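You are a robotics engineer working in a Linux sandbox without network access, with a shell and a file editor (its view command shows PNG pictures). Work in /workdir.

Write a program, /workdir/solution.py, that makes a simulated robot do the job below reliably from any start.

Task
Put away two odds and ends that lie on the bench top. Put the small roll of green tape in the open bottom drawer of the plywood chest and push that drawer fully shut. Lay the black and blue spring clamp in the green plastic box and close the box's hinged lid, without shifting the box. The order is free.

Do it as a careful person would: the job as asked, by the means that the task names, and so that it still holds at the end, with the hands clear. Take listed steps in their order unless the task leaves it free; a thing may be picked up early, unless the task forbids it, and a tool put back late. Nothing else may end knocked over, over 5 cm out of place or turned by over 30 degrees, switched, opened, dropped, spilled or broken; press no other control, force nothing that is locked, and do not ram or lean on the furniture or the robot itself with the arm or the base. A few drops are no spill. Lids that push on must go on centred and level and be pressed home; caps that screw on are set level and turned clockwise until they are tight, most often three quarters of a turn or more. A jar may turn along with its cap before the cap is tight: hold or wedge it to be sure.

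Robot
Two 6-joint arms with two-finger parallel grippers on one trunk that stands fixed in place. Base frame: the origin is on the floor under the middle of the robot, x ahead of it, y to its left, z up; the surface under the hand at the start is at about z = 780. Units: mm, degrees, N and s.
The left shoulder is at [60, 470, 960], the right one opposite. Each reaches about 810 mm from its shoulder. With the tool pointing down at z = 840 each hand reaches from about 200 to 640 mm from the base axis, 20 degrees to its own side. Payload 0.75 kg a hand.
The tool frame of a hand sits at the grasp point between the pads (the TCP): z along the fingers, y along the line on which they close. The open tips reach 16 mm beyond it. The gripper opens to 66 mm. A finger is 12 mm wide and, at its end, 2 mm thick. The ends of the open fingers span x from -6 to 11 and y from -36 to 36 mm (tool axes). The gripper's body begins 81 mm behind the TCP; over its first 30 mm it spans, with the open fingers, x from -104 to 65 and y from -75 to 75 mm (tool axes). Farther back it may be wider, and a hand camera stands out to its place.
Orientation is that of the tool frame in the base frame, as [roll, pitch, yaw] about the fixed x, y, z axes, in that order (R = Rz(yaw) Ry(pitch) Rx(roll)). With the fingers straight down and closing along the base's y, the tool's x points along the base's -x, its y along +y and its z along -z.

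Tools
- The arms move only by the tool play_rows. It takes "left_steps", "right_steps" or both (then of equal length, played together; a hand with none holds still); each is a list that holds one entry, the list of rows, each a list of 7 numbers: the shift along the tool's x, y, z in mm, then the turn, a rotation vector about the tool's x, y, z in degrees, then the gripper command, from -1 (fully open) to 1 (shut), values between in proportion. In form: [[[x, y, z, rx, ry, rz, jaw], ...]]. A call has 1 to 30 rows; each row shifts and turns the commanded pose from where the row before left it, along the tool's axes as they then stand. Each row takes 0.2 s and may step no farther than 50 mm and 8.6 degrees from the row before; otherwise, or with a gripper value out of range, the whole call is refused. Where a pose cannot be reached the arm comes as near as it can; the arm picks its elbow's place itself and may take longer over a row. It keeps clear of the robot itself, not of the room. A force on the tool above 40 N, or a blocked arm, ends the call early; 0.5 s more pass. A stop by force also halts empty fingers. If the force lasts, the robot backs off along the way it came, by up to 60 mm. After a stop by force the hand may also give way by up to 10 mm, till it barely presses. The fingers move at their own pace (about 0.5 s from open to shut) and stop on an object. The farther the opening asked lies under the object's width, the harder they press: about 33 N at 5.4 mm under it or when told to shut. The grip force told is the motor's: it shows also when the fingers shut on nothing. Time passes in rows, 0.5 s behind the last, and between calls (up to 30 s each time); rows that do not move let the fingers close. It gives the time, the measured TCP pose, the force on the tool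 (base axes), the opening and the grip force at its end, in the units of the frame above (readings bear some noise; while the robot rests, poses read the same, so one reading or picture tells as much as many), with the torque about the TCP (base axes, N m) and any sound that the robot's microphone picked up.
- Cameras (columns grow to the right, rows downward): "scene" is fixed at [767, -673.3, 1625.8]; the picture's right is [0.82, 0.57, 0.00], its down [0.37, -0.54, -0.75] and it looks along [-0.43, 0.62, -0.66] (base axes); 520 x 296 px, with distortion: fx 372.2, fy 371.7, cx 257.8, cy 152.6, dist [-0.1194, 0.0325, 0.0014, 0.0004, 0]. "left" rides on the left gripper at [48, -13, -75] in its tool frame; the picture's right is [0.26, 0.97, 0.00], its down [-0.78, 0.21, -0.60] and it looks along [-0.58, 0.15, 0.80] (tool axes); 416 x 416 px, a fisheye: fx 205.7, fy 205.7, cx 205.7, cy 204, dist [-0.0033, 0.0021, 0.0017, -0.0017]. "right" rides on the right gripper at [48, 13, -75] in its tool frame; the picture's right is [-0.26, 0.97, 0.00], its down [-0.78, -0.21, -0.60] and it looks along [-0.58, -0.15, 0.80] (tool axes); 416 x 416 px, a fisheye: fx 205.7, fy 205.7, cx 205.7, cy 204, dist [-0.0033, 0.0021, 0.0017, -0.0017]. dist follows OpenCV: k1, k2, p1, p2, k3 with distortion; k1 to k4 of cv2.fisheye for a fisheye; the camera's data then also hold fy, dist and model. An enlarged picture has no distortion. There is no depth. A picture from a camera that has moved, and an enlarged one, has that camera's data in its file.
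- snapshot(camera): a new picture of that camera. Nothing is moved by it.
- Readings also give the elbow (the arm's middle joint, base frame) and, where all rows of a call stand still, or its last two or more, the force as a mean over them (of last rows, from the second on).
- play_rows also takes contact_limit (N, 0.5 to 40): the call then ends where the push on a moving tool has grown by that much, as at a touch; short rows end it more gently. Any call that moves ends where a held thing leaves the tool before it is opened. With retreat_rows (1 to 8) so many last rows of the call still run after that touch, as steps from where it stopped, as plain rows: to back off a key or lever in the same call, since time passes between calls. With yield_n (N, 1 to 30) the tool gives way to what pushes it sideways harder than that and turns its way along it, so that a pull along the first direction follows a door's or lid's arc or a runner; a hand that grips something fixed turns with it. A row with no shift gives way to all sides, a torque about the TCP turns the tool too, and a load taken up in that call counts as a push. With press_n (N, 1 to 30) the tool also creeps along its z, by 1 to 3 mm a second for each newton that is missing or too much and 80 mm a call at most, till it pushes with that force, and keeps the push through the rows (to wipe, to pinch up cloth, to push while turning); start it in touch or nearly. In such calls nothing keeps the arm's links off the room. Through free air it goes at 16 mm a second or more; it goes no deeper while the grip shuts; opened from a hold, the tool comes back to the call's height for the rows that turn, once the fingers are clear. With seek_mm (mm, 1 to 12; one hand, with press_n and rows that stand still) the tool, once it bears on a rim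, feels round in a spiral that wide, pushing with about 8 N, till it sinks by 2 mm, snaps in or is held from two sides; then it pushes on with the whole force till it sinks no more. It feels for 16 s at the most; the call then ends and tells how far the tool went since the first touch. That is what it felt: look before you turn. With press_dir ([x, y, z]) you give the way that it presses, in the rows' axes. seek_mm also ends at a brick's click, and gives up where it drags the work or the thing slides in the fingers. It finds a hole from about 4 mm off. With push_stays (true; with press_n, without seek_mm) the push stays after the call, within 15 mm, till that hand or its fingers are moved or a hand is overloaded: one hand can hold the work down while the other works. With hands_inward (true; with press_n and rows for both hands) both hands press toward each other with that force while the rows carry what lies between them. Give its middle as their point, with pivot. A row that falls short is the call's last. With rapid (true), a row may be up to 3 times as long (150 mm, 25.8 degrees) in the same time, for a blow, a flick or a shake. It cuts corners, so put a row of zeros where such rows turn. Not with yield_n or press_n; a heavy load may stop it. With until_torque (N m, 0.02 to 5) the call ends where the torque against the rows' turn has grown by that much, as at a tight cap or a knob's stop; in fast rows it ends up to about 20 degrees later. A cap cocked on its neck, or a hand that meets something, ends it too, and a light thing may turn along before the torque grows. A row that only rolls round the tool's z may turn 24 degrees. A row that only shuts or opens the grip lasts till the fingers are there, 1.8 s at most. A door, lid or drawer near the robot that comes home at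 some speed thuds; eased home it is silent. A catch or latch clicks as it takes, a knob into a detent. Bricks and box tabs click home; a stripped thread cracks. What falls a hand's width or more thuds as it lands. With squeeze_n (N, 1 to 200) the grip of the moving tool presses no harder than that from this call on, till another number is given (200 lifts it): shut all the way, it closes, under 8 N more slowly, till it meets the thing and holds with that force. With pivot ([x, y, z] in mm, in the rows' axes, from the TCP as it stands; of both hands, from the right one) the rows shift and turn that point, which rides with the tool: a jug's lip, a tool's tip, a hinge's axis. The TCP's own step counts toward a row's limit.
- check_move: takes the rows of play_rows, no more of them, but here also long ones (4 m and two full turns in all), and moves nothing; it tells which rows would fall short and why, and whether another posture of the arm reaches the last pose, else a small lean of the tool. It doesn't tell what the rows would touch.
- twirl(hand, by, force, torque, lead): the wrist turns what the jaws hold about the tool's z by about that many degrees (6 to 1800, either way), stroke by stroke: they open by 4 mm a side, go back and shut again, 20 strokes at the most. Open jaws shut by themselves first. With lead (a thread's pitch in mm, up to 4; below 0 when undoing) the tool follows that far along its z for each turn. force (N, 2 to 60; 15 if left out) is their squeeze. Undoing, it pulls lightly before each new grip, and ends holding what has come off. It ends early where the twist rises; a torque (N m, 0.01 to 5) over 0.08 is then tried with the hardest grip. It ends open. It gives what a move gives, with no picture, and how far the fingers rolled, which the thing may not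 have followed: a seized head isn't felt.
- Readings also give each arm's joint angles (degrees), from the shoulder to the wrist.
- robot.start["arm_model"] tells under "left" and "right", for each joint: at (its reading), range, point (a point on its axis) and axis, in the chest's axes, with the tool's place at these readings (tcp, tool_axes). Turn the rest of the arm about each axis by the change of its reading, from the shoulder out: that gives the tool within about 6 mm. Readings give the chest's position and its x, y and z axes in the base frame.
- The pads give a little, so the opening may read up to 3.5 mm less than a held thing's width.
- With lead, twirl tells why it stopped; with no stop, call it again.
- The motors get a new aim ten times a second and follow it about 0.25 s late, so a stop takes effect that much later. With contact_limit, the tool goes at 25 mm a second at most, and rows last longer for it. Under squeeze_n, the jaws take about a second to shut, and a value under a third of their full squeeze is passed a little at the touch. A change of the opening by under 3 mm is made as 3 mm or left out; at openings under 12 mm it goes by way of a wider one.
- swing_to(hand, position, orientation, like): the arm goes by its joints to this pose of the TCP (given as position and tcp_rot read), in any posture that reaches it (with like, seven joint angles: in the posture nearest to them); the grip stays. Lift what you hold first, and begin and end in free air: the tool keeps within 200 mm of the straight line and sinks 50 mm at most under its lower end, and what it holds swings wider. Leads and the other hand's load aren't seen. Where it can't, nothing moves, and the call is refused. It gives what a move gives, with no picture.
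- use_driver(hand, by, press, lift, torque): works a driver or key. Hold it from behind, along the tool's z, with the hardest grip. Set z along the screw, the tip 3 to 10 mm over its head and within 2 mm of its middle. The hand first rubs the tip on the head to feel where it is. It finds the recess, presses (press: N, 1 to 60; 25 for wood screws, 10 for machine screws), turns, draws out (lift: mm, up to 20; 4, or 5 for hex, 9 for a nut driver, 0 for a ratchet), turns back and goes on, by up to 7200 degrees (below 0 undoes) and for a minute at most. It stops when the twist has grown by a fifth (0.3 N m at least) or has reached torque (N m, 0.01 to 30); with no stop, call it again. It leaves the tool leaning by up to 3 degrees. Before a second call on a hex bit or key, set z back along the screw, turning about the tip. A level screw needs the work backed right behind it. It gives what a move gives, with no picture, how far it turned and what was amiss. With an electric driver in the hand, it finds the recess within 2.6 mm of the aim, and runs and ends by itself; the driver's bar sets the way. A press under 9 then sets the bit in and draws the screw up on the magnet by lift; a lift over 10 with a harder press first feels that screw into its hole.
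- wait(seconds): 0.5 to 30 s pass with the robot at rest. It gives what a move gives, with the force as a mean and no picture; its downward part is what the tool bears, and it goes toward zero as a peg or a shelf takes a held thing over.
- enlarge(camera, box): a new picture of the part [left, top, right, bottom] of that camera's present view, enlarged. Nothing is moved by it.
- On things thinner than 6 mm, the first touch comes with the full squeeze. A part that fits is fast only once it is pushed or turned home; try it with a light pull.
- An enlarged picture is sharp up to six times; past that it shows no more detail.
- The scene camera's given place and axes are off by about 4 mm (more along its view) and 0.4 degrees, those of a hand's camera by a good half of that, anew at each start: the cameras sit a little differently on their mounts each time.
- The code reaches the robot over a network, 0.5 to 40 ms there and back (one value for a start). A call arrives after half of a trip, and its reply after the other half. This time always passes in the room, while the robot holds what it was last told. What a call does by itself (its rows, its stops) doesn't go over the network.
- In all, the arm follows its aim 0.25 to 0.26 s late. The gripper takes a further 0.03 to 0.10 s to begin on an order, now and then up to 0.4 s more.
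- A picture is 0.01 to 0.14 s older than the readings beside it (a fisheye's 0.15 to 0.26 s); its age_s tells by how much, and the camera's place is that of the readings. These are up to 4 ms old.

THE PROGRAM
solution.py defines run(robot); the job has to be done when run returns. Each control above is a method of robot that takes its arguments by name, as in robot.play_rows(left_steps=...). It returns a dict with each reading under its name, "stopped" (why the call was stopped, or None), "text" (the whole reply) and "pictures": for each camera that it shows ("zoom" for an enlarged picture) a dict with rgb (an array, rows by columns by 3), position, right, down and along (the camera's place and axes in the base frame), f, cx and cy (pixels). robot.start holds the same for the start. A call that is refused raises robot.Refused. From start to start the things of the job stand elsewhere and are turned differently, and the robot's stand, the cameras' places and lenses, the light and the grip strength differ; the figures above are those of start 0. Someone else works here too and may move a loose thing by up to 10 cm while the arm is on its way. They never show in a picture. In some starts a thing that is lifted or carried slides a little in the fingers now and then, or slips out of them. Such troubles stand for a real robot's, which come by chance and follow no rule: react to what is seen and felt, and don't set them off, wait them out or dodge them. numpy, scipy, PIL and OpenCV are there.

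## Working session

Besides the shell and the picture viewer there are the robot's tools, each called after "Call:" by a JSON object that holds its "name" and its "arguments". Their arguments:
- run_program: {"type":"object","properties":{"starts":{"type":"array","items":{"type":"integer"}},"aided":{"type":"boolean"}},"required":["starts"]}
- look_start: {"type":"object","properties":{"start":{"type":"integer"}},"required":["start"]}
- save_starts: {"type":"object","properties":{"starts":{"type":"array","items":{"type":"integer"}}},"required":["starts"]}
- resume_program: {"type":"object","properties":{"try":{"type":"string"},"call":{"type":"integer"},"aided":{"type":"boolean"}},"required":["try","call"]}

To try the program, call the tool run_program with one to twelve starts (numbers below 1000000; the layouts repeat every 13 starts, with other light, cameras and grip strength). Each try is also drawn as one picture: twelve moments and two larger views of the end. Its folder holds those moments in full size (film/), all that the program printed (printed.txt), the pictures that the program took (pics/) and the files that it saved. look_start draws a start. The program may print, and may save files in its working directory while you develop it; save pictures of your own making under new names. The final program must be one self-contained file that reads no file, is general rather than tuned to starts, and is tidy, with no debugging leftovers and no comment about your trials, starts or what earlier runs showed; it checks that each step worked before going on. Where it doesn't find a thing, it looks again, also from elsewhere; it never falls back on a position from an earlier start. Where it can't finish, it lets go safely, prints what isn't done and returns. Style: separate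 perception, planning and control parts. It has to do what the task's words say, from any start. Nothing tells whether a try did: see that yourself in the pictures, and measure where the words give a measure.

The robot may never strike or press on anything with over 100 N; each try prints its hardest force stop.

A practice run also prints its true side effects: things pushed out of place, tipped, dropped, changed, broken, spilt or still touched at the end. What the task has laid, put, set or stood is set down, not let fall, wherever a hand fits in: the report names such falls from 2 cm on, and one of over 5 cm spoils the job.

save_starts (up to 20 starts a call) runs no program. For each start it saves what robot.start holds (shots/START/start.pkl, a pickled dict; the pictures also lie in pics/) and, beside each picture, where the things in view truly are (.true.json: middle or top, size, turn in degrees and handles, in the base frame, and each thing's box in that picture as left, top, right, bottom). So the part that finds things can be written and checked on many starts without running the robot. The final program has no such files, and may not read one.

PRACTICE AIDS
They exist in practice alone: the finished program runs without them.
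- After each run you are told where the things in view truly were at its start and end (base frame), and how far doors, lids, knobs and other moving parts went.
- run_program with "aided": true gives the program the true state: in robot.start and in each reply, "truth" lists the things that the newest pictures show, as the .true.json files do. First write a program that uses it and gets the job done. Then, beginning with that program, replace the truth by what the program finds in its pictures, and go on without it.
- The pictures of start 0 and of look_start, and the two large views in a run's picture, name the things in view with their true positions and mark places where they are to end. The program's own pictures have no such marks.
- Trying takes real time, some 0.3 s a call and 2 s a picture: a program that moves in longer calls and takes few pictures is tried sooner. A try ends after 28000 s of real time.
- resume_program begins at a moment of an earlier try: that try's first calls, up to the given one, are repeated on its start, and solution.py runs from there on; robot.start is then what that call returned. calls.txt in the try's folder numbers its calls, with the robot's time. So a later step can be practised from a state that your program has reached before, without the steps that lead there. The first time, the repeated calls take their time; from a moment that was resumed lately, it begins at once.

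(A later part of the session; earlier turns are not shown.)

```bash
cd /workdir; mkdir -p dev; cat > dev/list.py <<'E'
import pickle, json, numpy as np, sys
for i in range(20):
    s=pickle.load(open(f'shots/{i}/start.pkl','rb'))
    T={}
    for c in ['scene','left','right']:
        for t in json.load(open(f'shots/{i}/pics/000_{c}.true.json'))['things']:
            T.setdefault(t['name'],t)
    print('==',i, s['left_position'], s['left_tcp_rot'], s['right_position'], s['chest position'], s['pictures']['scene']['position'], s['pictures']['scene']['along'], s['pictures']['scene']['f'], s['pictures']['scene']['rgb'].shape)
    for k,t in T.items():
        print('   ',k,{a:b for a,b in t.items() if a not in('name','box','moves')})
E
python3 dev/list.py
```

```text
== 0 [268.5, 110.7, 1171.6] [179.5, -0.3, -180.0] [300.5, -470.2, 1157.9] [-0.1, -0.1, 960.1] [ 767.  -673.3 1625.8] [-0.426   0.62   -0.6589] 372.2 (296, 520, 3)
    spare insulating tape {'centre': [330.0, 228.0, 789.0], 'size': [62.0, 62.0, 19.0], 'yaw': -68.0, 'tilt': 0, 'foot_top_z': [780.0, 799.0]}
    odds and ends drawer {'centre': [659.0, 100.0, 874.0], 'handles': [[469.0, 100.0, 915.0]], 'axis': [-1.0, 0.0, 0.0], 'now': 260.0, 'shut_open': [0.0, 285.0]}
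    spring clamp {'centre': [354.0, 88.0, 792.0], 'size': [152.0, 43.0, 23.0], 'yaw': -168.0, 'tilt': 2, 'foot_top_z': [779.0, 806.0], 'handles': [[385.0, 118.0, 791.0]]}
    green box {'top': [382.0, -88.0, 784.0], 'size': [182.0, 110.0], 'yaw': -119.0}
    plastic box lid {'centre': [479.0, -143.0, 890.0], 'handles': [[481.0, -144.0, 961.0]], 'axis': [0.49, 0.87, 0.0], 'pivot': [444.0, -123.0, 824.0], 'now': 105.0, 'shut_open': [0.0, 105.0]}
    lid {'centre': [535.0, -575.0, 990.0], 'size': [32.0, 32.0, 13.0], 'yaw': -70.0, 'tilt': 0, 'foot_top_z': [983.0, 996.0]}
    water bottle {'centre': [535.0, -575.0, 886.0], 'size': [64.0, 64.0, 213.0], 'yaw': -70.0, 'tilt': 0, 'foot_top_z': [780.0, 993.0]}
    cut-off axle rod {'centre': [505.0, -400.0, 786.0], 'size': [160.0, 12.0, 12.0], 'yaw': -87.0, 'tilt': 0, 'foot_top_z': [780.0, 792.0]}
    plastic box {'centre': [382.0, -88.0, 801.0], 'size': [210.0, 138.0, 43.0], 'yaw': -119.0, 'tilt': 0, 'foot_top_z': [780.0, 823.0]}
== 1 [302.0, 185.4, 1171.8] [179.5, -0.5, 179.9] [275.3, -92.6, 1170.8] [-0.1, -0.0, 959.9] [ 721.8 -536.6 1585.6] [-0.344   0.6178 -0.7071] 324.7 (296, 520, 3)
    spare insulating tape {'centre': [314.0, 324.0, 789.0], 'size': [62.0, 62.0, 19.0], 'yaw': 63.0, 'tilt': 0, 'foot_top_z': [780.0, 799.0]}
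    odds and ends drawer {'centre': [659.0, 100.0, 874.0], 'handles': [[469.0, 100.0, 915.0]], 'axis': [-1.0, 0.0, 0.0], 'now': 260.0, 'shut_open': [0.0, 285.0]}
    spring clamp {'centre': [287.0, 152.0, 792.0], 'size': [152.0, 43.0, 23.0], 'yaw': 83.0, 'tilt': 2, 'foot_top_z': [779.0, 806.0], 'handles': [[304.0, 113.0, 791.0]]}
    green box {'top': [370.0, -125.0, 784.0], 'size': [182.0, 110.0], 'yaw': 68.0}
    plastic box lid {'centre': [266.0, -83.0, 890.0], 'handles': [[264.0, -83.0, 961.0]], 'axis': [-0.37, -0.93, 0.0], 'pivot': [304.0, -99.0, 824.0], 'now': 105.0, 'shut_open': [0.0, 105.0]}
    plastic box {'centre': [370.0, -125.0, 801.0], 'size': [210.0, 138.0, 43.0], 'yaw': 68.0, 'tilt': 0, 'foot_top_z': [780.0, 823.0]}
== 2 [318.9, 312.7, 1172.7] [179.7, -0.4, -180.0] [300.6, -469.9, 1158.1] [0.2, 0.1, 960.1] [ 585.6 -684.4 1690.5] [-0.1873  0.6819 -0.7071] 355.1 (296, 520, 3)
    spare insulating tape {'centre': [372.0, 418.0, 789.0], 'size': [62.0, 62.0, 19.0], 'yaw': -25.0, 'tilt': 0, 'foot_top_z': [780.0, 799.0]}
    odds and ends drawer {'centre': [709.0, 200.0, 874.0], 'handles': [[519.0, 200.0, 915.0]], 'axis': [-1.0, 0.0, 0.0], 'now': 260.0, 'shut_open': [0.0, 285.0]}
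    spring clamp {'centre': [383.0, 277.0, 792.0], 'size': [152.0, 43.0, 23.0], 'yaw': -147.0, 'tilt': 2, 'foot_top_z': [779.0, 806.0], 'handles': [[402.0, 315.0, 791.0]]}
    green box {'top': [386.0, 74.0, 784.0], 'size': [182.0, 110.0], 'yaw': -149.0}
    plastic box lid {'centre': [444.0, -22.0, 890.0], 'handles': [[445.0, -23.0, 961.0]], 'axis': [0.86, 0.52, 0.0], 'pivot': [423.0, 13.0, 824.0], 'now': 105.0, 'shut_open': [0.0, 105.0]}
    lid {'centre': [585.0, -475.0, 990.0], 'size': [32.0, 32.0, 13.0], 'yaw': -70.0, 'tilt': 0, 'foot_top_z': [983.0, 996.0]}
    water bottle {'centre': [585.0, -475.0, 886.0], 'size': [64.0, 64.0, 213.0], 'yaw': -70.0, 'tilt': 0, 'foot_top_z': [780.0, 993.0]}
== 3 [300.9, 470.4, 1168.7] [-180.0, -0.5, 179.9] [281.7, -214.7, 1173.0] [-0.2, -0.0, 960.2] [ 384.5 1040.  1929.4] [-0.0091 -0.7528 -0.6582] 372.2 (296, 520, 3)
    spare insulating tape {'centre': [340.0, 180.0, 789.0], 'size': [62.0, 62.0, 19.0], 'yaw': -90.0, 'tilt': 0, 'foot_top_z': [780.0, 799.0]}
    odds and ends drawer {'centre': [659.0, -150.0, 874.0], 'handles': [[469.0, -150.0, 915.0]], 'axis': [-1.0, 0.0, 0.0], 'now': 260.0, 'shut_open': [0.0, 285.0]}
    spring clamp {'centre': [453.0, 67.0, 792.0], 'size': [152.0, 43.0, 23.0], 'yaw': -40.0, 'tilt': 2, 'foot_top_z': [779.0, 806.0], 'handles': [[411.0, 73.0, 791.0]]}
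    green box {'top': [322.0, -224.0, 784.0], 'size': [182.0, 110.0], 'yaw': -118.0}
    plastic box lid {'centre': [411.0, -271.0, 896.0], 'handles': [[402.0, -266.0, 966.0]], 'axis': [0.47, 0.88, 0.0], 'pivot': [385.0, -257.0, 824.0], 'now': 95.4, 'shut_open': [0.0, 105.0]}
    plastic box {'centre': [322.0, -224.0, 801.0], 'size': [210.0, 138.0, 43.0], 'yaw': -118.0, 'tilt': 0, 'foot_top_z': [780.0, 823.0]}
    work glove {'centre': [381.0, 466.0, 782.0], 'corners': [[493.0, 508.0, 782.0], [278.0, 529.0, 781.0], [265.0, 413.0, 781.0], [493.0, 435.0, 782.0]], 'top_z': 786.0, 'own_corners': [[278.0, 529.0, 781.0], [265.0, 413.0, 781.0], [493.0, 435.0, 782.0], [493.0, 508.0, 782.0]], 'lies_open': 1.0, 'neck': [493.0, 453.0, 782.0]}
    vice jaw {'centre': [235.0, 750.0, 850.0], 'axis': [-1.0, 0.0, 0.0], 'now': 0.0, 'shut_open': [0.0, 80.0]}
== 4 [302.1, 186.3, 1171.7] [179.6, -0.3, -180.0] [274.9, -94.0, 1171.2] [-0.1, -0.0, 959.9] [ 531.4  736.8 1648.9] [-0.1931 -0.6855 -0.702 ] 310.2 (296, 520, 3)
    spare insulating tape {'centre': [299.0, 347.0, 789.0], 'size': [62.0, 62.0, 19.0], 'yaw': -110.0, 'tilt': 0, 'foot_top_z': [780.0, 799.0]}
    odds and ends drawer {'centre': [659.0, 150.0, 874.0], 'handles': [[469.0, 150.0, 915.0]], 'axis': [-1.0, 0.0, 0.0], 'now': 260.0, 'shut_open': [0.0, 285.0]}
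    spring clamp {'centre': [398.0, 206.0, 792.0], 'size': [152.0, 43.0, 23.0], 'yaw': 76.0, 'tilt': 2, 'foot_top_z': [779.0, 806.0], 'handles': [[411.0, 165.0, 791.0]]}
    green box {'top': [373.0, -91.0, 784.0], 'size': [182.0, 110.0], 'yaw': 153.0}
    plastic box lid {'centre': [323.0, -191.0, 890.0], 'handles': [[322.0, -193.0, 961.0]], 'axis': [0.89, -0.45, 0.0], 'pivot': [341.0, -154.0, 824.0], 'now': 105.0, 'shut_open': [0.0, 105.0]}
    plastic box {'centre': [373.0, -91.0, 801.0], 'size': [210.0, 138.0, 43.0], 'yaw': 153.0, 'tilt': 0, 'foot_top_z': [780.0, 823.0]}
== 5 [303.9, 182.6, 1171.7] [179.5, -0.4, 179.9] [265.3, -117.6, 1171.5] [0.0, -0.1, 960.1] [ 567.8  584.3 1661.8] [-0.2025 -0.6344 -0.746 ] 305.1 (296, 520, 3)
    spare insulating tape {'centre': [379.0, 235.0, 789.0], 'size': [62.0, 62.0, 19.0], 'yaw': -111.0, 'tilt': 0, 'foot_top_z': [780.0, 799.0]}
    odds and ends drawer {'top': [652.0, 200.0, 806.0], 'size': [232.0, 260.0], 'yaw': -90.0}
    spring clamp {'centre': [365.0, 84.0, 792.0], 'size': [152.0, 43.0, 23.0], 'yaw': 78.0, 'tilt': 2, 'foot_top_z': [779.0, 806.0], 'handles': [[378.0, 44.0, 791.0]]}
    green box {'top': [313.0, -182.0, 784.0], 'size': [182.0, 110.0], 'yaw': -119.0}
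    plastic box lid {'centre': [411.0, -236.0, 890.0], 'handles': [[412.0, -237.0, 961.0]], 'axis': [0.49, 0.87, 0.0], 'pivot': [375.0, -217.0, 824.0], 'now': 105.0, 'shut_open': [0.0, 105.0]}
    plastic box {'centre': [313.0, -182.0, 801.0], 'size': [210.0, 138.0, 43.0], 'yaw': -119.0, 'tilt': 0, 'foot_top_z': [780.0, 823.0]}
    spare sanding block {'centre': [590.0, 121.0, 843.0], 'size': [110.0, 62.0, 30.0], 'yaw': 2.0, 'tilt': 0, 'foot_top_z': [828.0, 858.0]}
== 6 [258.6, 132.6, 1171.4] [179.4, -0.3, 180.0] [270.8, -104.3, 1171.4] [-0.1, 0.1, 960.1] [ 266.2  851.  1917.8] [ 0.1062 -0.6372 -0.7633] 372.2 (296, 520, 3)
    spare insulating tape {'centre': [390.0, 301.0, 789.0], 'size': [62.0, 62.0, 19.0], 'yaw': 155.0, 'tilt': 0, 'foot_top_z': [780.0, 799.0]}
    odds and ends drawer {'top': [652.0, 100.0, 806.0], 'size': [232.0, 260.0], 'yaw': -90.0}
    spring clamp {'centre': [336.0, 145.0, 792.0], 'size': [152.0, 43.0, 23.0], 'yaw': 26.0, 'tilt': 2, 'foot_top_z': [779.0, 806.0], 'handles': [[312.0, 110.0, 791.0]]}
    green box {'top': [374.0, -87.0, 784.0], 'size': [182.0, 110.0], 'yaw': -153.0}
    plastic box lid {'centre': [424.0, -187.0, 890.0], 'handles': [[425.0, -189.0, 961.0]], 'axis': [0.89, 0.45, 0.0], 'pivot': [406.0, -151.0, 824.0], 'now': 105.0, 'shut_open': [0.0, 105.0]}
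    plastic box {'centre': [374.0, -87.0, 801.0], 'size': [210.0, 138.0, 43.0], 'yaw': -153.0, 'tilt': 0, 'foot_top_z': [780.0, 823.0]}
== 7 [256.8, 135.0, 1170.9] [179.5, -0.5, 179.8] [262.3, -124.5, 1171.6] [-0.1, 0.1, 960.1] [ 757.6  503.5 1637.9] [-0.456  -0.4902 -0.7429] 296.4 (296, 520, 3)
    spare insulating tape {'centre': [297.0, 166.0, 789.0], 'size': [62.0, 62.0, 19.0], 'yaw': 138.0, 'tilt': 0, 'foot_top_z': [780.0, 799.0]}
    odds and ends drawer {'top': [652.0, 150.0, 806.0], 'size': [232.0, 260.0], 'yaw': -90.0}
    spring clamp {'centre': [373.0, 42.0, 792.0], 'size': [152.0, 43.0, 23.0], 'yaw': -27.0, 'tilt': 2, 'foot_top_z': [779.0, 806.0], 'handles': [[331.0, 39.0, 791.0]]}
    green box {'top': [295.0, -172.0, 784.0], 'size': [182.0, 110.0], 'yaw': -77.0}
    plastic box lid {'centre': [404.0, -147.0, 890.0], 'handles': [[406.0, -146.0, 961.0]], 'axis': [-0.22, 0.97, 0.0], 'pivot': [364.0, -156.0, 824.0], 'now': 105.0, 'shut_open': [0.0, 105.0]}
    plastic box {'centre': [295.0, -172.0, 801.0], 'size': [210.0, 138.0, 43.0], 'yaw': -77.0, 'tilt': 0, 'foot_top_z': [780.0, 823.0]}
== 8 [300.6, 469.8, 1170.1] [179.9, -0.4, -179.9] [297.4, -295.2, 1172.9] [-0.1, 0.0, 960.2] [ 709.1 -755.6 2047.1] [-0.2518  0.4661 -0.8482] 372.2 (296, 520, 3)
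    spare insulating tape {'centre': [322.0, 95.0, 789.0], 'size': [62.0, 62.0, 19.0], 'yaw': -87.0, 'tilt': 0, 'foot_top_z': [780.0, 799.0]}
    odds and ends drawer {'centre': [659.0, 100.0, 874.0], 'handles': [[469.0, 100.0, 915.0]], 'axis': [-1.0, 0.0, 0.0], 'now': 260.0, 'shut_open': [0.0, 285.0]}
    spring clamp {'centre': [278.0, -84.0, 793.0], 'size': [152.0, 43.0, 23.0], 'yaw': -67.0, 'tilt': 3, 'foot_top_z': [777.0, 809.0], 'handles': [[244.0, -59.0, 791.0]]}
    green box {'top': [360.0, -373.0, 784.0], 'size': [182.0, 110.0], 'yaw': -49.0}
    plastic box lid {'centre': [444.0, -299.0, 890.0], 'handles': [[446.0, -298.0, 961.0]], 'axis': [-0.66, 0.75, 0.0], 'pivot': [413.0, -326.0, 824.0], 'now': 105.0, 'shut_open': [0.0, 105.0]}
    plastic box {'centre': [360.0, -373.0, 801.0], 'size': [210.0, 138.0, 43.0], 'yaw': -49.0, 'tilt': 0, 'foot_top_z': [780.0, 823.0]}
    lid {'centre': [535.0, -575.0, 990.0], 'size': [32.0, 32.0, 13.0], 'yaw': -70.0, 'tilt': 0, 'foot_top_z': [983.0, 996.0]}
    5 mm twist drill bit {'centre': [575.0, 430.0, 833.0], 'size': [86.0, 5.0, 5.0], 'yaw': -145.0, 'tilt': 90, 'foot_top_z': [790.0, 876.0]}
    4 mm twist drill bit {'centre': [575.0, 460.0, 827.0], 'size': [75.0, 4.0, 4.0], 'yaw': 90.0, 'tilt': 90, 'foot_top_z': [790.0, 865.0]}
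== 9 [288.3, 206.3, 1172.2] [179.6, -0.4, -180.0] [300.4, -470.2, 1158.5] [0.1, -0.0, 960.1] [ 168.3  703.1 1486.7] [ 0.1984 -0.7081 -0.6776] 302.9 (296, 520, 3)
    spare insulating tape {'centre': [450.0, 294.0, 789.0], 'size': [62.0, 62.0, 19.0], 'yaw': 97.0, 'tilt': 0, 'foot_top_z': [780.0, 799.0]}
    odds and ends drawer {'centre': [659.0, 100.0, 874.0], 'handles': [[469.0, 100.0, 915.0]], 'axis': [-1.0, 0.0, 0.0], 'now': 260.0, 'shut_open': [0.0, 285.0]}
    spring clamp {'centre': [342.0, 304.0, 792.0], 'size': [152.0, 43.0, 23.0], 'yaw': 90.0, 'tilt': 2, 'foot_top_z': [779.0, 806.0], 'handles': [[364.0, 268.0, 791.0]]}
    green box {'top': [375.0, -5.0, 784.0], 'size': [182.0, 110.0], 'yaw': 134.0}
    plastic box lid {'centre': [294.0, -82.0, 890.0], 'handles': [[293.0, -83.0, 961.0]], 'axis': [0.69, -0.72, 0.0], 'pivot': [324.0, -54.0, 824.0], 'now': 105.0, 'shut_open': [0.0, 105.0]}
    lid {'centre': [535.0, -575.0, 990.0], 'size': [32.0, 32.0, 13.0], 'yaw': -70.0, 'tilt': 0, 'foot_top_z': [983.0, 996.0]}
    water bottle {'centre': [535.0, -575.0, 886.0], 'size': [64.0, 64.0, 213.0], 'yaw': -70.0, 'tilt': 0, 'foot_top_z': [780.0, 993.0]}
    cut-off axle rod {'centre': [505.0, -400.0, 786.0], 'size': [160.0, 12.0, 12.0], 'yaw': -87.0, 'tilt': 0, 'foot_top_z': [780.0, 792.0]}
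    plastic box {'centre': [375.0, -5.0, 801.0], 'size': [210.0, 138.0, 43.0], 'yaw': 134.0, 'tilt': 0, 'foot_top_z': [780.0, 823.0]}
== 10 [266.7, 233.1, 1172.4] [179.6, -0.3, -180.0] [300.8, -470.3, 1158.5] [0.1, -0.0, 960.0] [ 790.9 -754.3 2023.8] [-0.3275  0.5715 -0.7524] 372.2 (296, 520, 3)
    spare insulating tape {'centre': [288.0, 370.0, 789.0], 'size': [62.0, 62.0, 19.0], 'yaw': 167.0, 'tilt': 0, 'foot_top_z': [780.0, 799.0]}
    odds and ends drawer {'centre': [659.0, 150.0, 874.0], 'handles': [[469.0, 150.0, 915.0]], 'axis': [-1.0, 0.0, 0.0], 'now': 260.0, 'shut_open': [0.0, 285.0]}
    spring clamp {'centre': [427.0, 259.0, 792.0], 'size': [152.0, 43.0, 23.0], 'yaw': -69.0, 'tilt': 2, 'foot_top_z': [779.0, 806.0], 'handles': [[393.0, 285.0, 791.0]]}
    green box {'top': [410.0, -7.0, 784.0], 'size': [182.0, 110.0], 'yaw': 97.0}
    plastic box lid {'centre': [299.0, -20.0, 890.0], 'handles': [[297.0, -21.0, 961.0]], 'axis': [0.12, -0.99, 0.0], 'pivot': [340.0, -16.0, 824.0], 'now': 105.0, 'shut_open': [0.0, 105.0]}
    lid {'centre': [535.0, -525.0, 990.0], 'size': [32.0, 32.0, 13.0], 'yaw': -70.0, 'tilt': 0, 'foot_top_z': [983.0, 996.0]}
    water bottle {'centre': [535.0, -525.0, 886.0], 'size': [64.0, 64.0, 213.0], 'yaw': -70.0, 'tilt': 0, 'foot_top_z': [780.0, 993.0]}
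    cut-off axle rod {'centre': [505.0, -350.0, 786.0], 'size': [160.0, 12.0, 12.0], 'yaw': -87.0, 'tilt': 0, 'foot_top_z': [780.0, 792.0]}
== 11 [266.5, 116.5, 1171.0] [179.4, -0.3, -180.0] [300.3, -470.2, 1158.3] [0.1, -0.0, 960.0] [ 801.  -690.9 2054.4] [-0.3305  0.501  -0.7999] 372.2 (296, 520, 3)
    spare insulating tape {'centre': [329.0, 359.0, 789.0], 'size': [62.0, 62.0, 19.0], 'yaw': -161.0, 'tilt': 0, 'foot_top_z': [780.0, 799.0]}
    odds and ends drawer {'top': [652.0, 150.0, 806.0], 'size': [232.0, 260.0], 'yaw': -90.0}
    spring clamp {'centre': [315.0, 183.0, 792.0], 'size': [152.0, 43.0, 23.0], 'yaw': 134.0, 'tilt': 2, 'foot_top_z': [779.0, 806.0], 'handles': [[356.0, 172.0, 791.0]]}
    green box {'top': [379.0, -132.0, 784.0], 'size': [182.0, 110.0], 'yaw': -28.0}
    plastic box lid {'centre': [431.0, -33.0, 890.0], 'handles': [[432.0, -31.0, 961.0]], 'axis': [-0.88, 0.47, 0.0], 'pivot': [412.0, -69.0, 824.0], 'now': 105.0, 'shut_open': [0.0, 105.0]}
    lid {'centre': [535.0, -525.0, 990.0], 'size': [32.0, 32.0, 13.0], 'yaw': -70.0, 'tilt': 0, 'foot_top_z': [983.0, 996.0]}
    water bottle {'centre': [535.0, -525.0, 886.0], 'size': [64.0, 64.0, 213.0], 'yaw': -70.0, 'tilt': 0, 'foot_top_z': [780.0, 993.0]}
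    cut-off axle rod {'centre': [505.0, -350.0, 786.0], 'size': [160.0, 12.0, 12.0], 'yaw': -87.0, 'tilt': 0, 'foot_top_z': [780.0, 792.0]}
== 12 [254.8, 139.6, 1172.5] [179.6, -0.3, -180.0] [266.6, -115.2, 1171.3] [-0.2, 0.2, 959.9] [ 697.8  750.1 1501.9] [-0.2462 -0.7651 -0.5949] 299.1 (296, 520, 3)
    spare insulating tape {'centre': [482.0, 270.0, 789.0], 'size': [62.0, 62.0, 19.0], 'yaw': -60.0, 'tilt': 0, 'foot_top_z': [780.0, 799.0]}
    odds and ends drawer {'centre': [709.0, 200.0, 874.0], 'handles': [[519.0, 200.0, 915.0]], 'axis': [-1.0, 0.0, 0.0], 'now': 260.0, 'shut_open': [0.0, 285.0]}
    spring clamp {'centre': [482.0, 112.0, 792.0], 'size': [152.0, 43.0, 23.0], 'yaw': -72.0, 'tilt': 2, 'foot_top_z': [779.0, 806.0], 'handles': [[450.0, 140.0, 791.0]]}
    green box {'top': [367.0, -178.0, 784.0], 'size': [182.0, 110.0], 'yaw': 76.0}
    plastic box lid {'centre': [258.0, -152.0, 890.0], 'handles': [[256.0, -151.0, 961.0]], 'axis': [-0.23, -0.97, 0.0], 'pivot': [298.0, -161.0, 824.0], 'now': 105.0, 'shut_open': [0.0, 105.0]}
    plastic box {'centre': [367.0, -178.0, 801.0], 'size': [210.0, 138.0, 43.0], 'yaw': 76.0, 'tilt': 0, 'foot_top_z': [780.0, 823.0]}
== 13 [269.6, 109.0, 1171.8] [179.5, -0.3, -179.9] [300.4, -470.4, 1157.9] [-0.0, 0.0, 960.2] [ 443.4  705.  1432.3] [-0.0913 -0.8185 -0.5672] 303.6 (296, 520, 3)
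    spare insulating tape {'centre': [330.0, 228.0, 789.0], 'size': [62.0, 62.0, 19.0], 'yaw': -68.0, 'tilt': 0, 'foot_top_z': [780.0, 799.0]}
    odds and ends drawer {'centre': [659.0, 100.0, 874.0], 'handles': [[469.0, 100.0, 915.0]], 'axis': [-1.0, 0.0, 0.0], 'now': 260.0, 'shut_open': [0.0, 285.0]}
    spring clamp {'centre': [354.0, 88.0, 792.0], 'size': [152.0, 43.0, 23.0], 'yaw': -168.0, 'tilt': 2, 'foot_top_z': [779.0, 806.0], 'handles': [[385.0, 118.0, 791.0]]}
    green box {'top': [382.0, -88.0, 784.0], 'size': [182.0, 110.0], 'yaw': -119.0}
    plastic box lid {'centre': [479.0, -143.0, 890.0], 'handles': [[481.0, -144.0, 961.0]], 'axis': [0.49, 0.87, 0.0], 'pivot': [444.0, -123.0, 824.0], 'now': 105.0, 'shut_open': [0.0, 105.0]}
    lid {'centre': [535.0, -575.0, 990.0], 'size': [32.0, 32.0, 13.0], 'yaw': -70.0, 'tilt': 0, 'foot_top_z': [983.0, 996.0]}
    water bottle {'centre': [535.0, -575.0, 886.0], 'size': [64.0, 64.0, 213.0], 'yaw': -70.0, 'tilt': 0, 'foot_top_z': [780.0, 993.0]}
    cut-off axle rod {'centre': [505.0, -400.0, 786.0], 'size': [160.0, 12.0, 12.0], 'yaw': -87.0, 'tilt': 0, 'foot_top_z': [780.0, 792.0]}
    plastic box {'centre': [382.0, -88.0, 801.0], 'size': [210.0, 138.0, 43.0], 'yaw': -119.0, 'tilt': 0, 'foot_top_z': [780.0, 823.0]}
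== 14 [264.0, 120.4, 1171.5] [179.4, -0.4, 179.9] [275.0, -92.3, 1170.8] [-0.1, 0.1, 960.2] [ 704.5  597.  1662.2] [-0.4077 -0.5623 -0.7195] 354.6 (296, 520, 3)
    spare insulating tape {'centre': [314.0, 324.0, 789.0], 'size': [62.0, 62.0, 19.0], 'yaw': 63.0, 'tilt': 0, 'foot_top_z': [780.0, 799.0]}
    odds and ends drawer {'top': [652.0, 100.0, 806.0], 'size': [232.0, 260.0], 'yaw': -90.0}
    spring clamp {'centre': [287.0, 152.0, 792.0], 'size': [152.0, 43.0, 23.0], 'yaw': 83.0, 'tilt': 2, 'foot_top_z': [779.0, 806.0], 'handles': [[304.0, 113.0, 791.0]]}
    green box {'top': [370.0, -125.0, 784.0], 'size': [182.0, 110.0], 'yaw': 68.0}
    plastic box lid {'centre': [266.0, -83.0, 890.0], 'handles': [[264.0, -83.0, 961.0]], 'axis': [-0.37, -0.93, 0.0], 'pivot': [304.0, -99.0, 824.0], 'now': 105.0, 'shut_open': [0.0, 105.0]}
    plastic box {'centre': [370.0, -125.0, 801.0], 'size': [210.0, 138.0, 43.0], 'yaw': 68.0, 'tilt': 0, 'foot_top_z': [780.0, 823.0]}
== 15 [270.9, 228.5, 1172.7] [179.5, -0.3, 179.9] [300.4, -469.9, 1158.1] [-0.1, 0.1, 959.9] [ 817.7 -529.4 1746.7] [-0.369   0.6068 -0.7041] 372.2 (296, 520, 3)
    spare insulating tape {'centre': [372.0, 418.0, 789.0], 'size': [62.0, 62.0, 19.0], 'yaw': -25.0, 'tilt': 0, 'foot_top_z': [780.0, 799.0]}
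    odds and ends drawer {'centre': [709.0, 200.0, 874.0], 'handles': [[519.0, 200.0, 915.0]], 'axis': [-1.0, 0.0, 0.0], 'now': 260.0, 'shut_open': [0.0, 285.0]}
    spring clamp {'centre': [383.0, 277.0, 792.0], 'size': [152.0, 43.0, 23.0], 'yaw': -147.0, 'tilt': 2, 'foot_top_z': [779.0, 806.0], 'handles': [[402.0, 315.0, 791.0]]}
    green box {'top': [386.0, 74.0, 784.0], 'size': [182.0, 110.0], 'yaw': -149.0}
    plastic box lid {'centre': [444.0, -22.0, 890.0], 'handles': [[445.0, -23.0, 961.0]], 'axis': [0.86, 0.52, 0.0], 'pivot': [423.0, 13.0, 824.0], 'now': 105.0, 'shut_open': [0.0, 105.0]}
    lid {'centre': [585.0, -475.0, 990.0], 'size': [32.0, 32.0, 13.0], 'yaw': -70.0, 'tilt': 0, 'foot_top_z': [983.0, 996.0]}
    water bottle {'centre': [585.0, -475.0, 886.0], 'size': [64.0, 64.0, 213.0], 'yaw': -70.0, 'tilt': 0, 'foot_top_z': [780.0, 993.0]}
    plastic box {'centre': [386.0, 74.0, 801.0], 'size': [210.0, 138.0, 43.0], 'yaw': -149.0, 'tilt': 0, 'foot_top_z': [780.0, 823.0]}
== 16 [300.9, 470.1, 1169.0] [180.0, -0.4, 179.8] [300.9, -290.8, 1173.3] [0.2, 0.2, 960.0] [ 590.   677.2 1762.4] [-0.2076 -0.6509 -0.7302] 350.2 (296, 520, 3)
    spare insulating tape {'centre': [340.0, 180.0, 789.0], 'size': [62.0, 62.0, 19.0], 'yaw': -90.0, 'tilt': 0, 'foot_top_z': [780.0, 799.0]}
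    odds and ends drawer {'centre': [659.0, -150.0, 874.0], 'handles': [[469.0, -150.0, 915.0]], 'axis': [-1.0, 0.0, 0.0], 'now': 260.0, 'shut_open': [0.0, 285.0]}
    spring clamp {'centre': [453.0, 67.0, 792.0], 'size': [152.0, 43.0, 23.0], 'yaw': -40.0, 'tilt': 2, 'foot_top_z': [779.0, 806.0], 'handles': [[411.0, 73.0, 791.0]]}
    green box {'top': [322.0, -224.0, 784.0], 'size': [182.0, 110.0], 'yaw': -118.0}
    plastic box lid {'centre': [411.0, -271.0, 896.0], 'handles': [[402.0, -266.0, 966.0]], 'axis': [0.47, 0.88, 0.0], 'pivot': [385.0, -257.0, 824.0], 'now': 95.4, 'shut_open': [0.0, 105.0]}
    plastic box {'centre': [322.0, -224.0, 801.0], 'size': [210.0, 138.0, 43.0], 'yaw': -118.0, 'tilt': 0, 'foot_top_z': [780.0, 823.0]}
    work glove {'centre': [381.0, 466.0, 782.0], 'corners': [[493.0, 508.0, 782.0], [278.0, 529.0, 781.0], [265.0, 413.0, 781.0], [493.0, 435.0, 782.0]], 'top_z': 786.0, 'own_corners': [[278.0, 529.0, 781.0], [265.0, 413.0, 781.0], [493.0, 435.0, 782.0], [493.0, 508.0, 782.0]], 'lies_open': 1.0, 'neck': [493.0, 453.0, 782.0]}
    vice jaw {'centre': [235.0, 750.0, 850.0], 'axis': [-1.0, 0.0, 0.0], 'now': 0.0, 'shut_open': [0.0, 80.0]}
    spare sanding block {'centre': [590.0, -229.0, 843.0], 'size': [110.0, 62.0, 30.0], 'yaw': 2.0, 'tilt': 0, 'foot_top_z': [828.0, 858.0]}
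== 17 [294.4, 197.7, 1172.1] [179.5, -0.3, 180.0] [300.1, -469.9, 1157.9] [0.0, -0.0, 960.0] [ 772.   546.6 1660.4] [-0.4903 -0.4861 -0.7234] 294.0 (296, 520, 3)
    spare insulating tape {'centre': [299.0, 347.0, 789.0], 'size': [62.0, 62.0, 19.0], 'yaw': -110.0, 'tilt': 0, 'foot_top_z': [780.0, 799.0]}
    odds and ends drawer {'top': [652.0, 150.0, 806.0], 'size': [232.0, 260.0], 'yaw': -90.0}
    spring clamp {'centre': [398.0, 206.0, 792.0], 'size': [152.0, 43.0, 23.0], 'yaw': 76.0, 'tilt': 2, 'foot_top_z': [779.0, 806.0], 'handles': [[411.0, 165.0, 791.0]]}
    green box {'top': [373.0, -91.0, 784.0], 'size': [182.0, 110.0], 'yaw': 153.0}
    plastic box lid {'centre': [323.0, -191.0, 890.0], 'handles': [[322.0, -193.0, 961.0]], 'axis': [0.89, -0.45, 0.0], 'pivot': [341.0, -154.0, 824.0], 'now': 105.0, 'shut_open': [0.0, 105.0]}
    lid {'centre': [535.0, -525.0, 990.0], 'size': [32.0, 32.0, 13.0], 'yaw': -70.0, 'tilt': 0, 'foot_top_z': [983.0, 996.0]}
    water bottle {'centre': [535.0, -525.0, 886.0], 'size': [64.0, 64.0, 213.0], 'yaw': -70.0, 'tilt': 0, 'foot_top_z': [780.0, 993.0]}
    cut-off axle rod {'centre': [505.0, -350.0, 786.0], 'size': [160.0, 12.0, 12.0], 'yaw': -87.0, 'tilt': 0, 'foot_top_z': [780.0, 792.0]}
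== 18 [270.7, 104.6, 1171.1] [179.3, -0.4, 179.9] [300.6, -470.1, 1158.3] [-0.0, -0.0, 960.1] [ 713.2 -636.4 1647.2] [-0.3645  0.5993 -0.7127] 363.0 (296, 520, 3)
    spare insulating tape {'centre': [379.0, 235.0, 789.0], 'size': [62.0, 62.0, 19.0], 'yaw': -111.0, 'tilt': 0, 'foot_top_z': [780.0, 799.0]}
    odds and ends drawer {'centre': [659.0, 200.0, 874.0], 'handles': [[469.0, 200.0, 915.0]], 'axis': [-1.0, 0.0, 0.0], 'now': 260.0, 'shut_open': [0.0, 285.0]}
    spring clamp {'centre': [365.0, 84.0, 792.0], 'size': [152.0, 43.0, 23.0], 'yaw': 78.0, 'tilt': 2, 'foot_top_z': [779.0, 806.0], 'handles': [[378.0, 44.0, 791.0]]}
    green box {'top': [313.0, -182.0, 784.0], 'size': [182.0, 110.0], 'yaw': -119.0}
    plastic box lid {'centre': [411.0, -236.0, 890.0], 'handles': [[412.0, -237.0, 961.0]], 'axis': [0.49, 0.87, 0.0], 'pivot': [375.0, -217.0, 824.0], 'now': 105.0, 'shut_open': [0.0, 105.0]}
    lid {'centre': [535.0, -475.0, 990.0], 'size': [32.0, 32.0, 13.0], 'yaw': -70.0, 'tilt': 0, 'foot_top_z': [983.0, 996.0]}
    water bottle {'centre': [535.0, -475.0, 886.0], 'size': [64.0, 64.0, 213.0], 'yaw': -70.0, 'tilt': 0, 'foot_top_z': [780.0, 993.0]}
== 19 [262.6, 124.6, 1171.4] [179.4, -0.3, 180.0] [300.5, -470.6, 1158.5] [-0.0, -0.1, 960.0] [ 563.6  845.6 1863.5] [-0.132  -0.6587 -0.7407] 372.2 (296, 520, 3)
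    spare insulating tape {'centre': [390.0, 301.0, 789.0], 'size': [62.0, 62.0, 19.0], 'yaw': 155.0, 'tilt': 0, 'foot_top_z': [780.0, 799.0]}
    odds and ends drawer {'centre': [659.0, 100.0, 874.0], 'handles': [[469.0, 100.0, 915.0]], 'axis': [-1.0, 0.0, 0.0], 'now': 260.0, 'shut_open': [0.0, 285.0]}
    spring clamp {'centre': [336.0, 145.0, 792.0], 'size': [152.0, 43.0, 23.0], 'yaw': 26.0, 'tilt': 2, 'foot_top_z': [779.0, 806.0], 'handles': [[312.0, 110.0, 791.0]]}
    green box {'top': [374.0, -87.0, 784.0], 'size': [182.0, 110.0], 'yaw': -153.0}
    plastic box lid {'centre': [424.0, -187.0, 890.0], 'handles': [[425.0, -189.0, 961.0]], 'axis': [0.89, 0.45, 0.0], 'pivot': [406.0, -150.0, 824.0], 'now': 105.0, 'shut_open': [0.0, 105.0]}
    lid {'centre': [535.0, -575.0, 990.0], 'size': [32.0, 32.0, 13.0], 'yaw': -70.0, 'tilt': 0, 'foot_top_z': [983.0, 996.0]}
    water bottle {'centre': [535.0, -575.0, 886.0], 'size': [64.0, 64.0, 213.0], 'yaw': -70.0, 'tilt': 0, 'foot_top_z': [780.0, 993.0]}
    cut-off axle rod {'centre': [505.0, -400.0, 786.0], 'size': [160.0, 12.0, 12.0], 'yaw': -87.0, 'tilt': 0, 'foot_top_z': [780.0, 792.0]}
    plastic box {'centre': [374.0, -87.0, 801.0], 'size': [210.0, 138.0, 43.0], 'yaw': -153.0, 'tilt': 0, 'foot_top_z': [780.0, 823.0]}
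```

```bash
cd /workdir; cat > dev/mont.py <<'E'
import pickle, json, numpy as np, cv2
for cam in ['scene','left','right']:
    ims=[]
    for i in range(20):
        s=pickle.load(open(f'shots/{i}/start.pkl','rb'))
        im=s['pictures'][cam]['rgb'][:,:,::-1].copy()
        cv2.putText(im,str(i),(5,20),0,0.7,(0,255,255),2)
        ims.append(im)
    n=3 if cam=='scene' else 4
    for part,(a,b) in enumerate([(0,12),(12,20)]):
        sub=ims[a:b]
        while len(sub)%n: sub.append(np.zeros_like(ims[0]))
        cv2.imwrite(f'dev/m_{cam}{part}.png',np.vstack([np.hstack(sub[k:k+n]) for k in range(0,len(sub),n)]))
E
python3 dev/mont.py
```

```text
(no output)
```

View /workdir/dev/m_scene0.png

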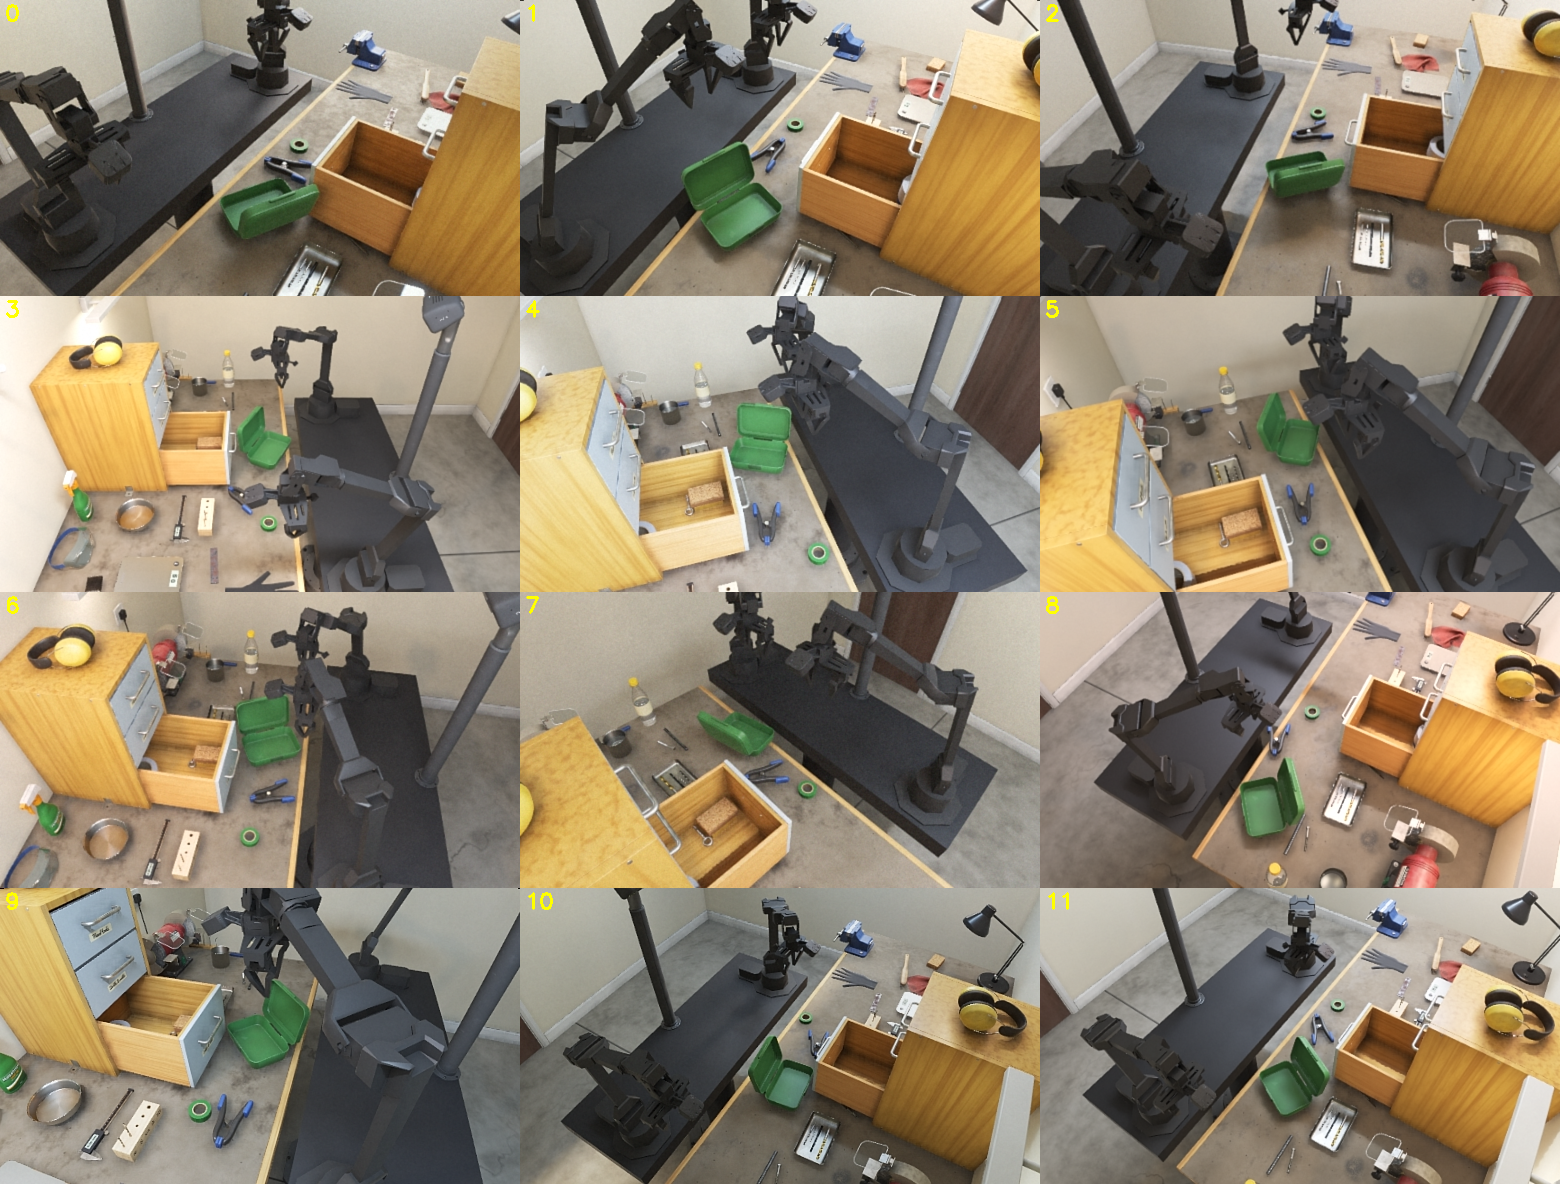

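View /workdir/dev/m_left0.png

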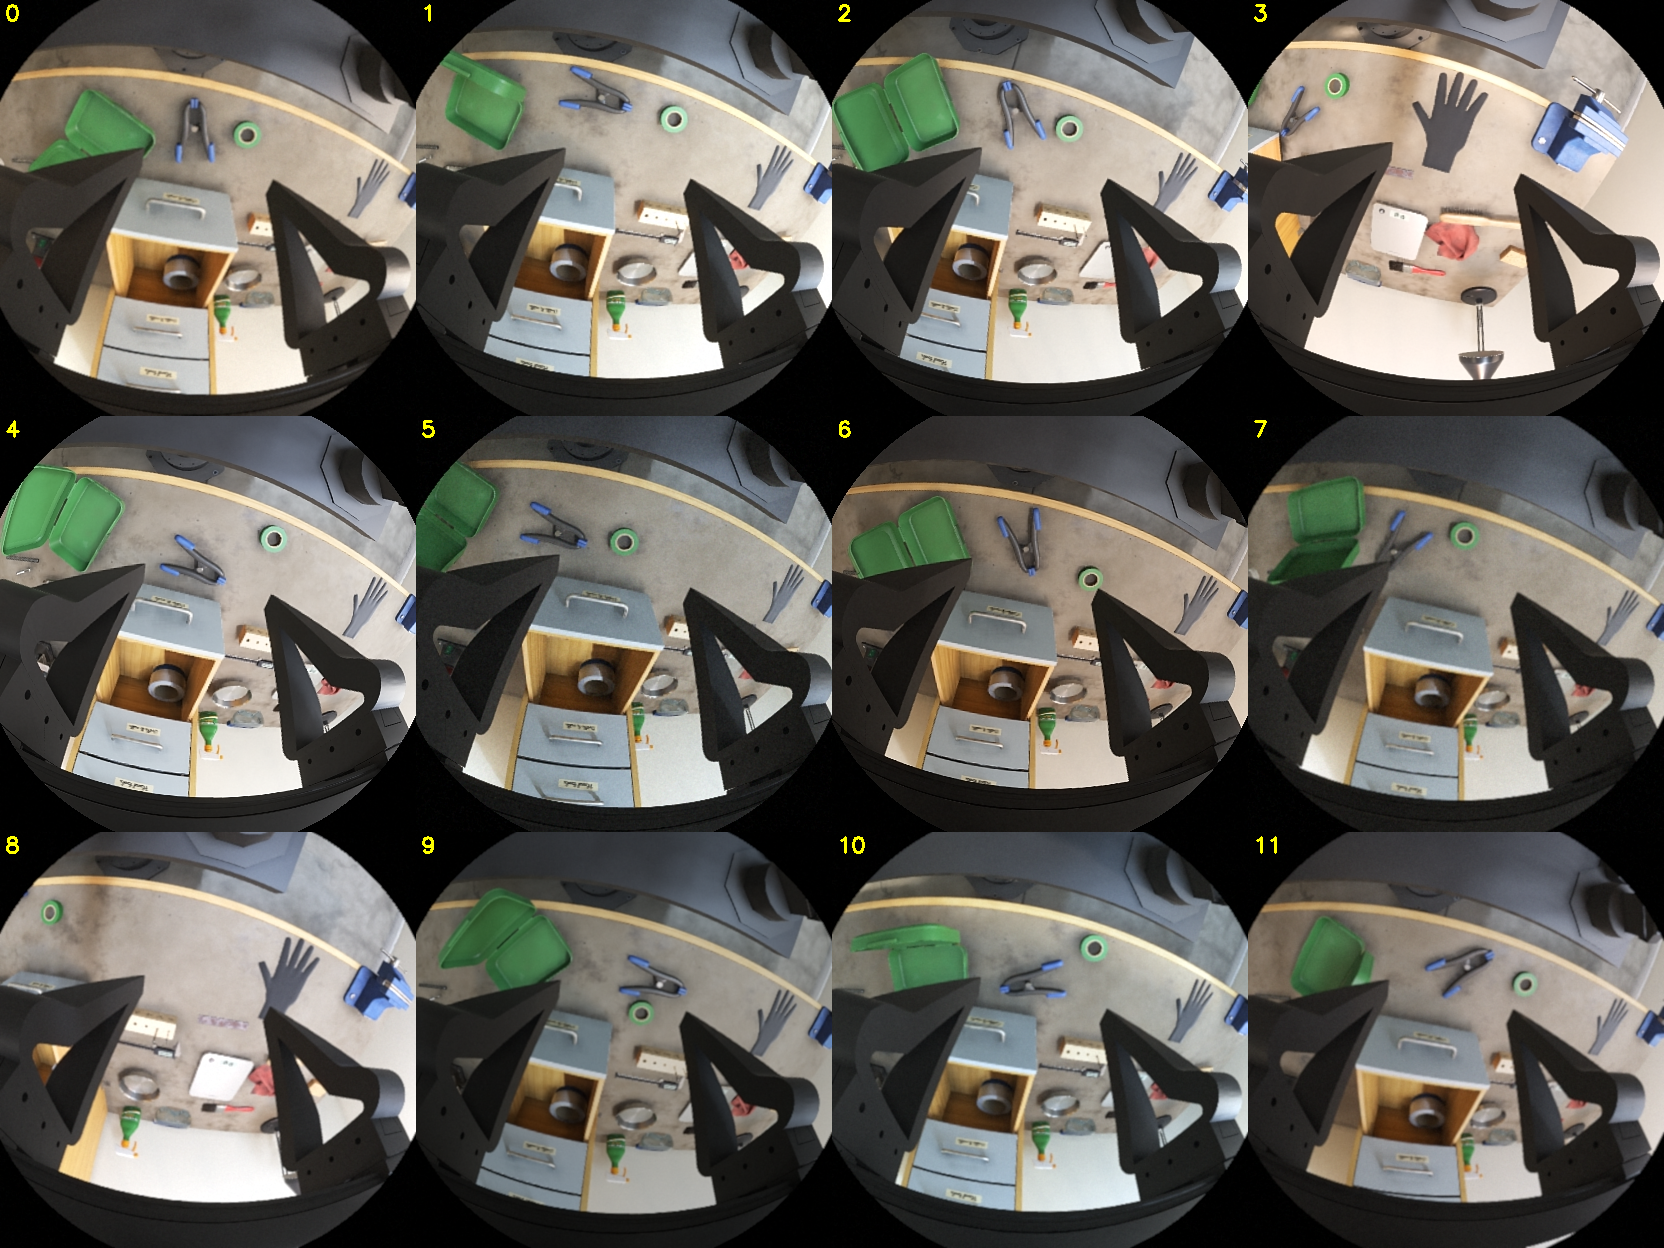

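```bash
cd /workdir; cat > solution.py <<'E'
import numpy as np, cv2, pickle
def proj(p, P):
    d=np.asarray(P,float)-p['position']
    x,y,z=d@p['right'],d@p['down'],d@p['along']
    return p['cx']+p['f']*x/z, p['cy']+p['f']*y/z
def brief(r):
    print({k:v for k,v in r.items() if k not in ('pictures','text','truth','arm_model')}, list(r.get('pictures',{})))
def run(robot):
    s=robot.start
    print([m for m in dir(robot) if not m.startswith('_')])
    T={t['name']:t for t in s['truth']} if isinstance(s['truth'],list) else s['truth']
    print(T)
    p=s['pictures']['scene']
    for P,h in [((299,347,789),20),((398,206,792),35),((360,-110,850),55),((620,150,880),95),(np.array(s['left_position'])+[0,0,80],75)]:
        u,v=proj(p,P)
        r=robot.enlarge(camera='scene',box=[int(max(0,u-h)),int(max(0,v-h)),int(min(520,u+h)),int(min(296,v+h))])
        z=r['pictures']['zoom']
        print({k:(v.shape if k=='rgb' else v) for k,v in z.items()})
        print(r['text'])
    r=robot.play_rows(left_steps=[[[0,0,0,0,0,0,-1]]]); print(r['text']); brief(r)
    r=robot.play_rows(left_steps=[[[0,0,0,0,0,0,-1]]]); brief(r)
    r=robot.play_rows(left_steps=[[[0,0,30,0,0,0,-1]]*5]); brief(r)
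    r=robot.play_rows(left_steps=[[[0,0,0,0,0,0,-1]]]); brief(r)
    r=robot.play_rows(left_steps=[[[0,30,20,0,0,0,0]]*5]); brief(r)
    r=robot.snapshot(camera='left'); brief(r)
    r=robot.enlarge(camera='left',box=[108,60,308,260])
    z=r['pictures']['zoom']
    print({k:(v.shape if k=='rgb' else v) for k,v in z.items()})
    r=robot.check_move(left_steps=[[[0,-900,0,0,0,0,0]]]); print(r['text']); brief(r)
    r=robot.play_rows(left_steps=[[[0,0,0,0,0,0,1]]]); brief(r)
    r=robot.wait(seconds=0.5); brief(r)
    r=robot.snapshot(camera='left'); brief(r)
E
```

```text
(no output)
```

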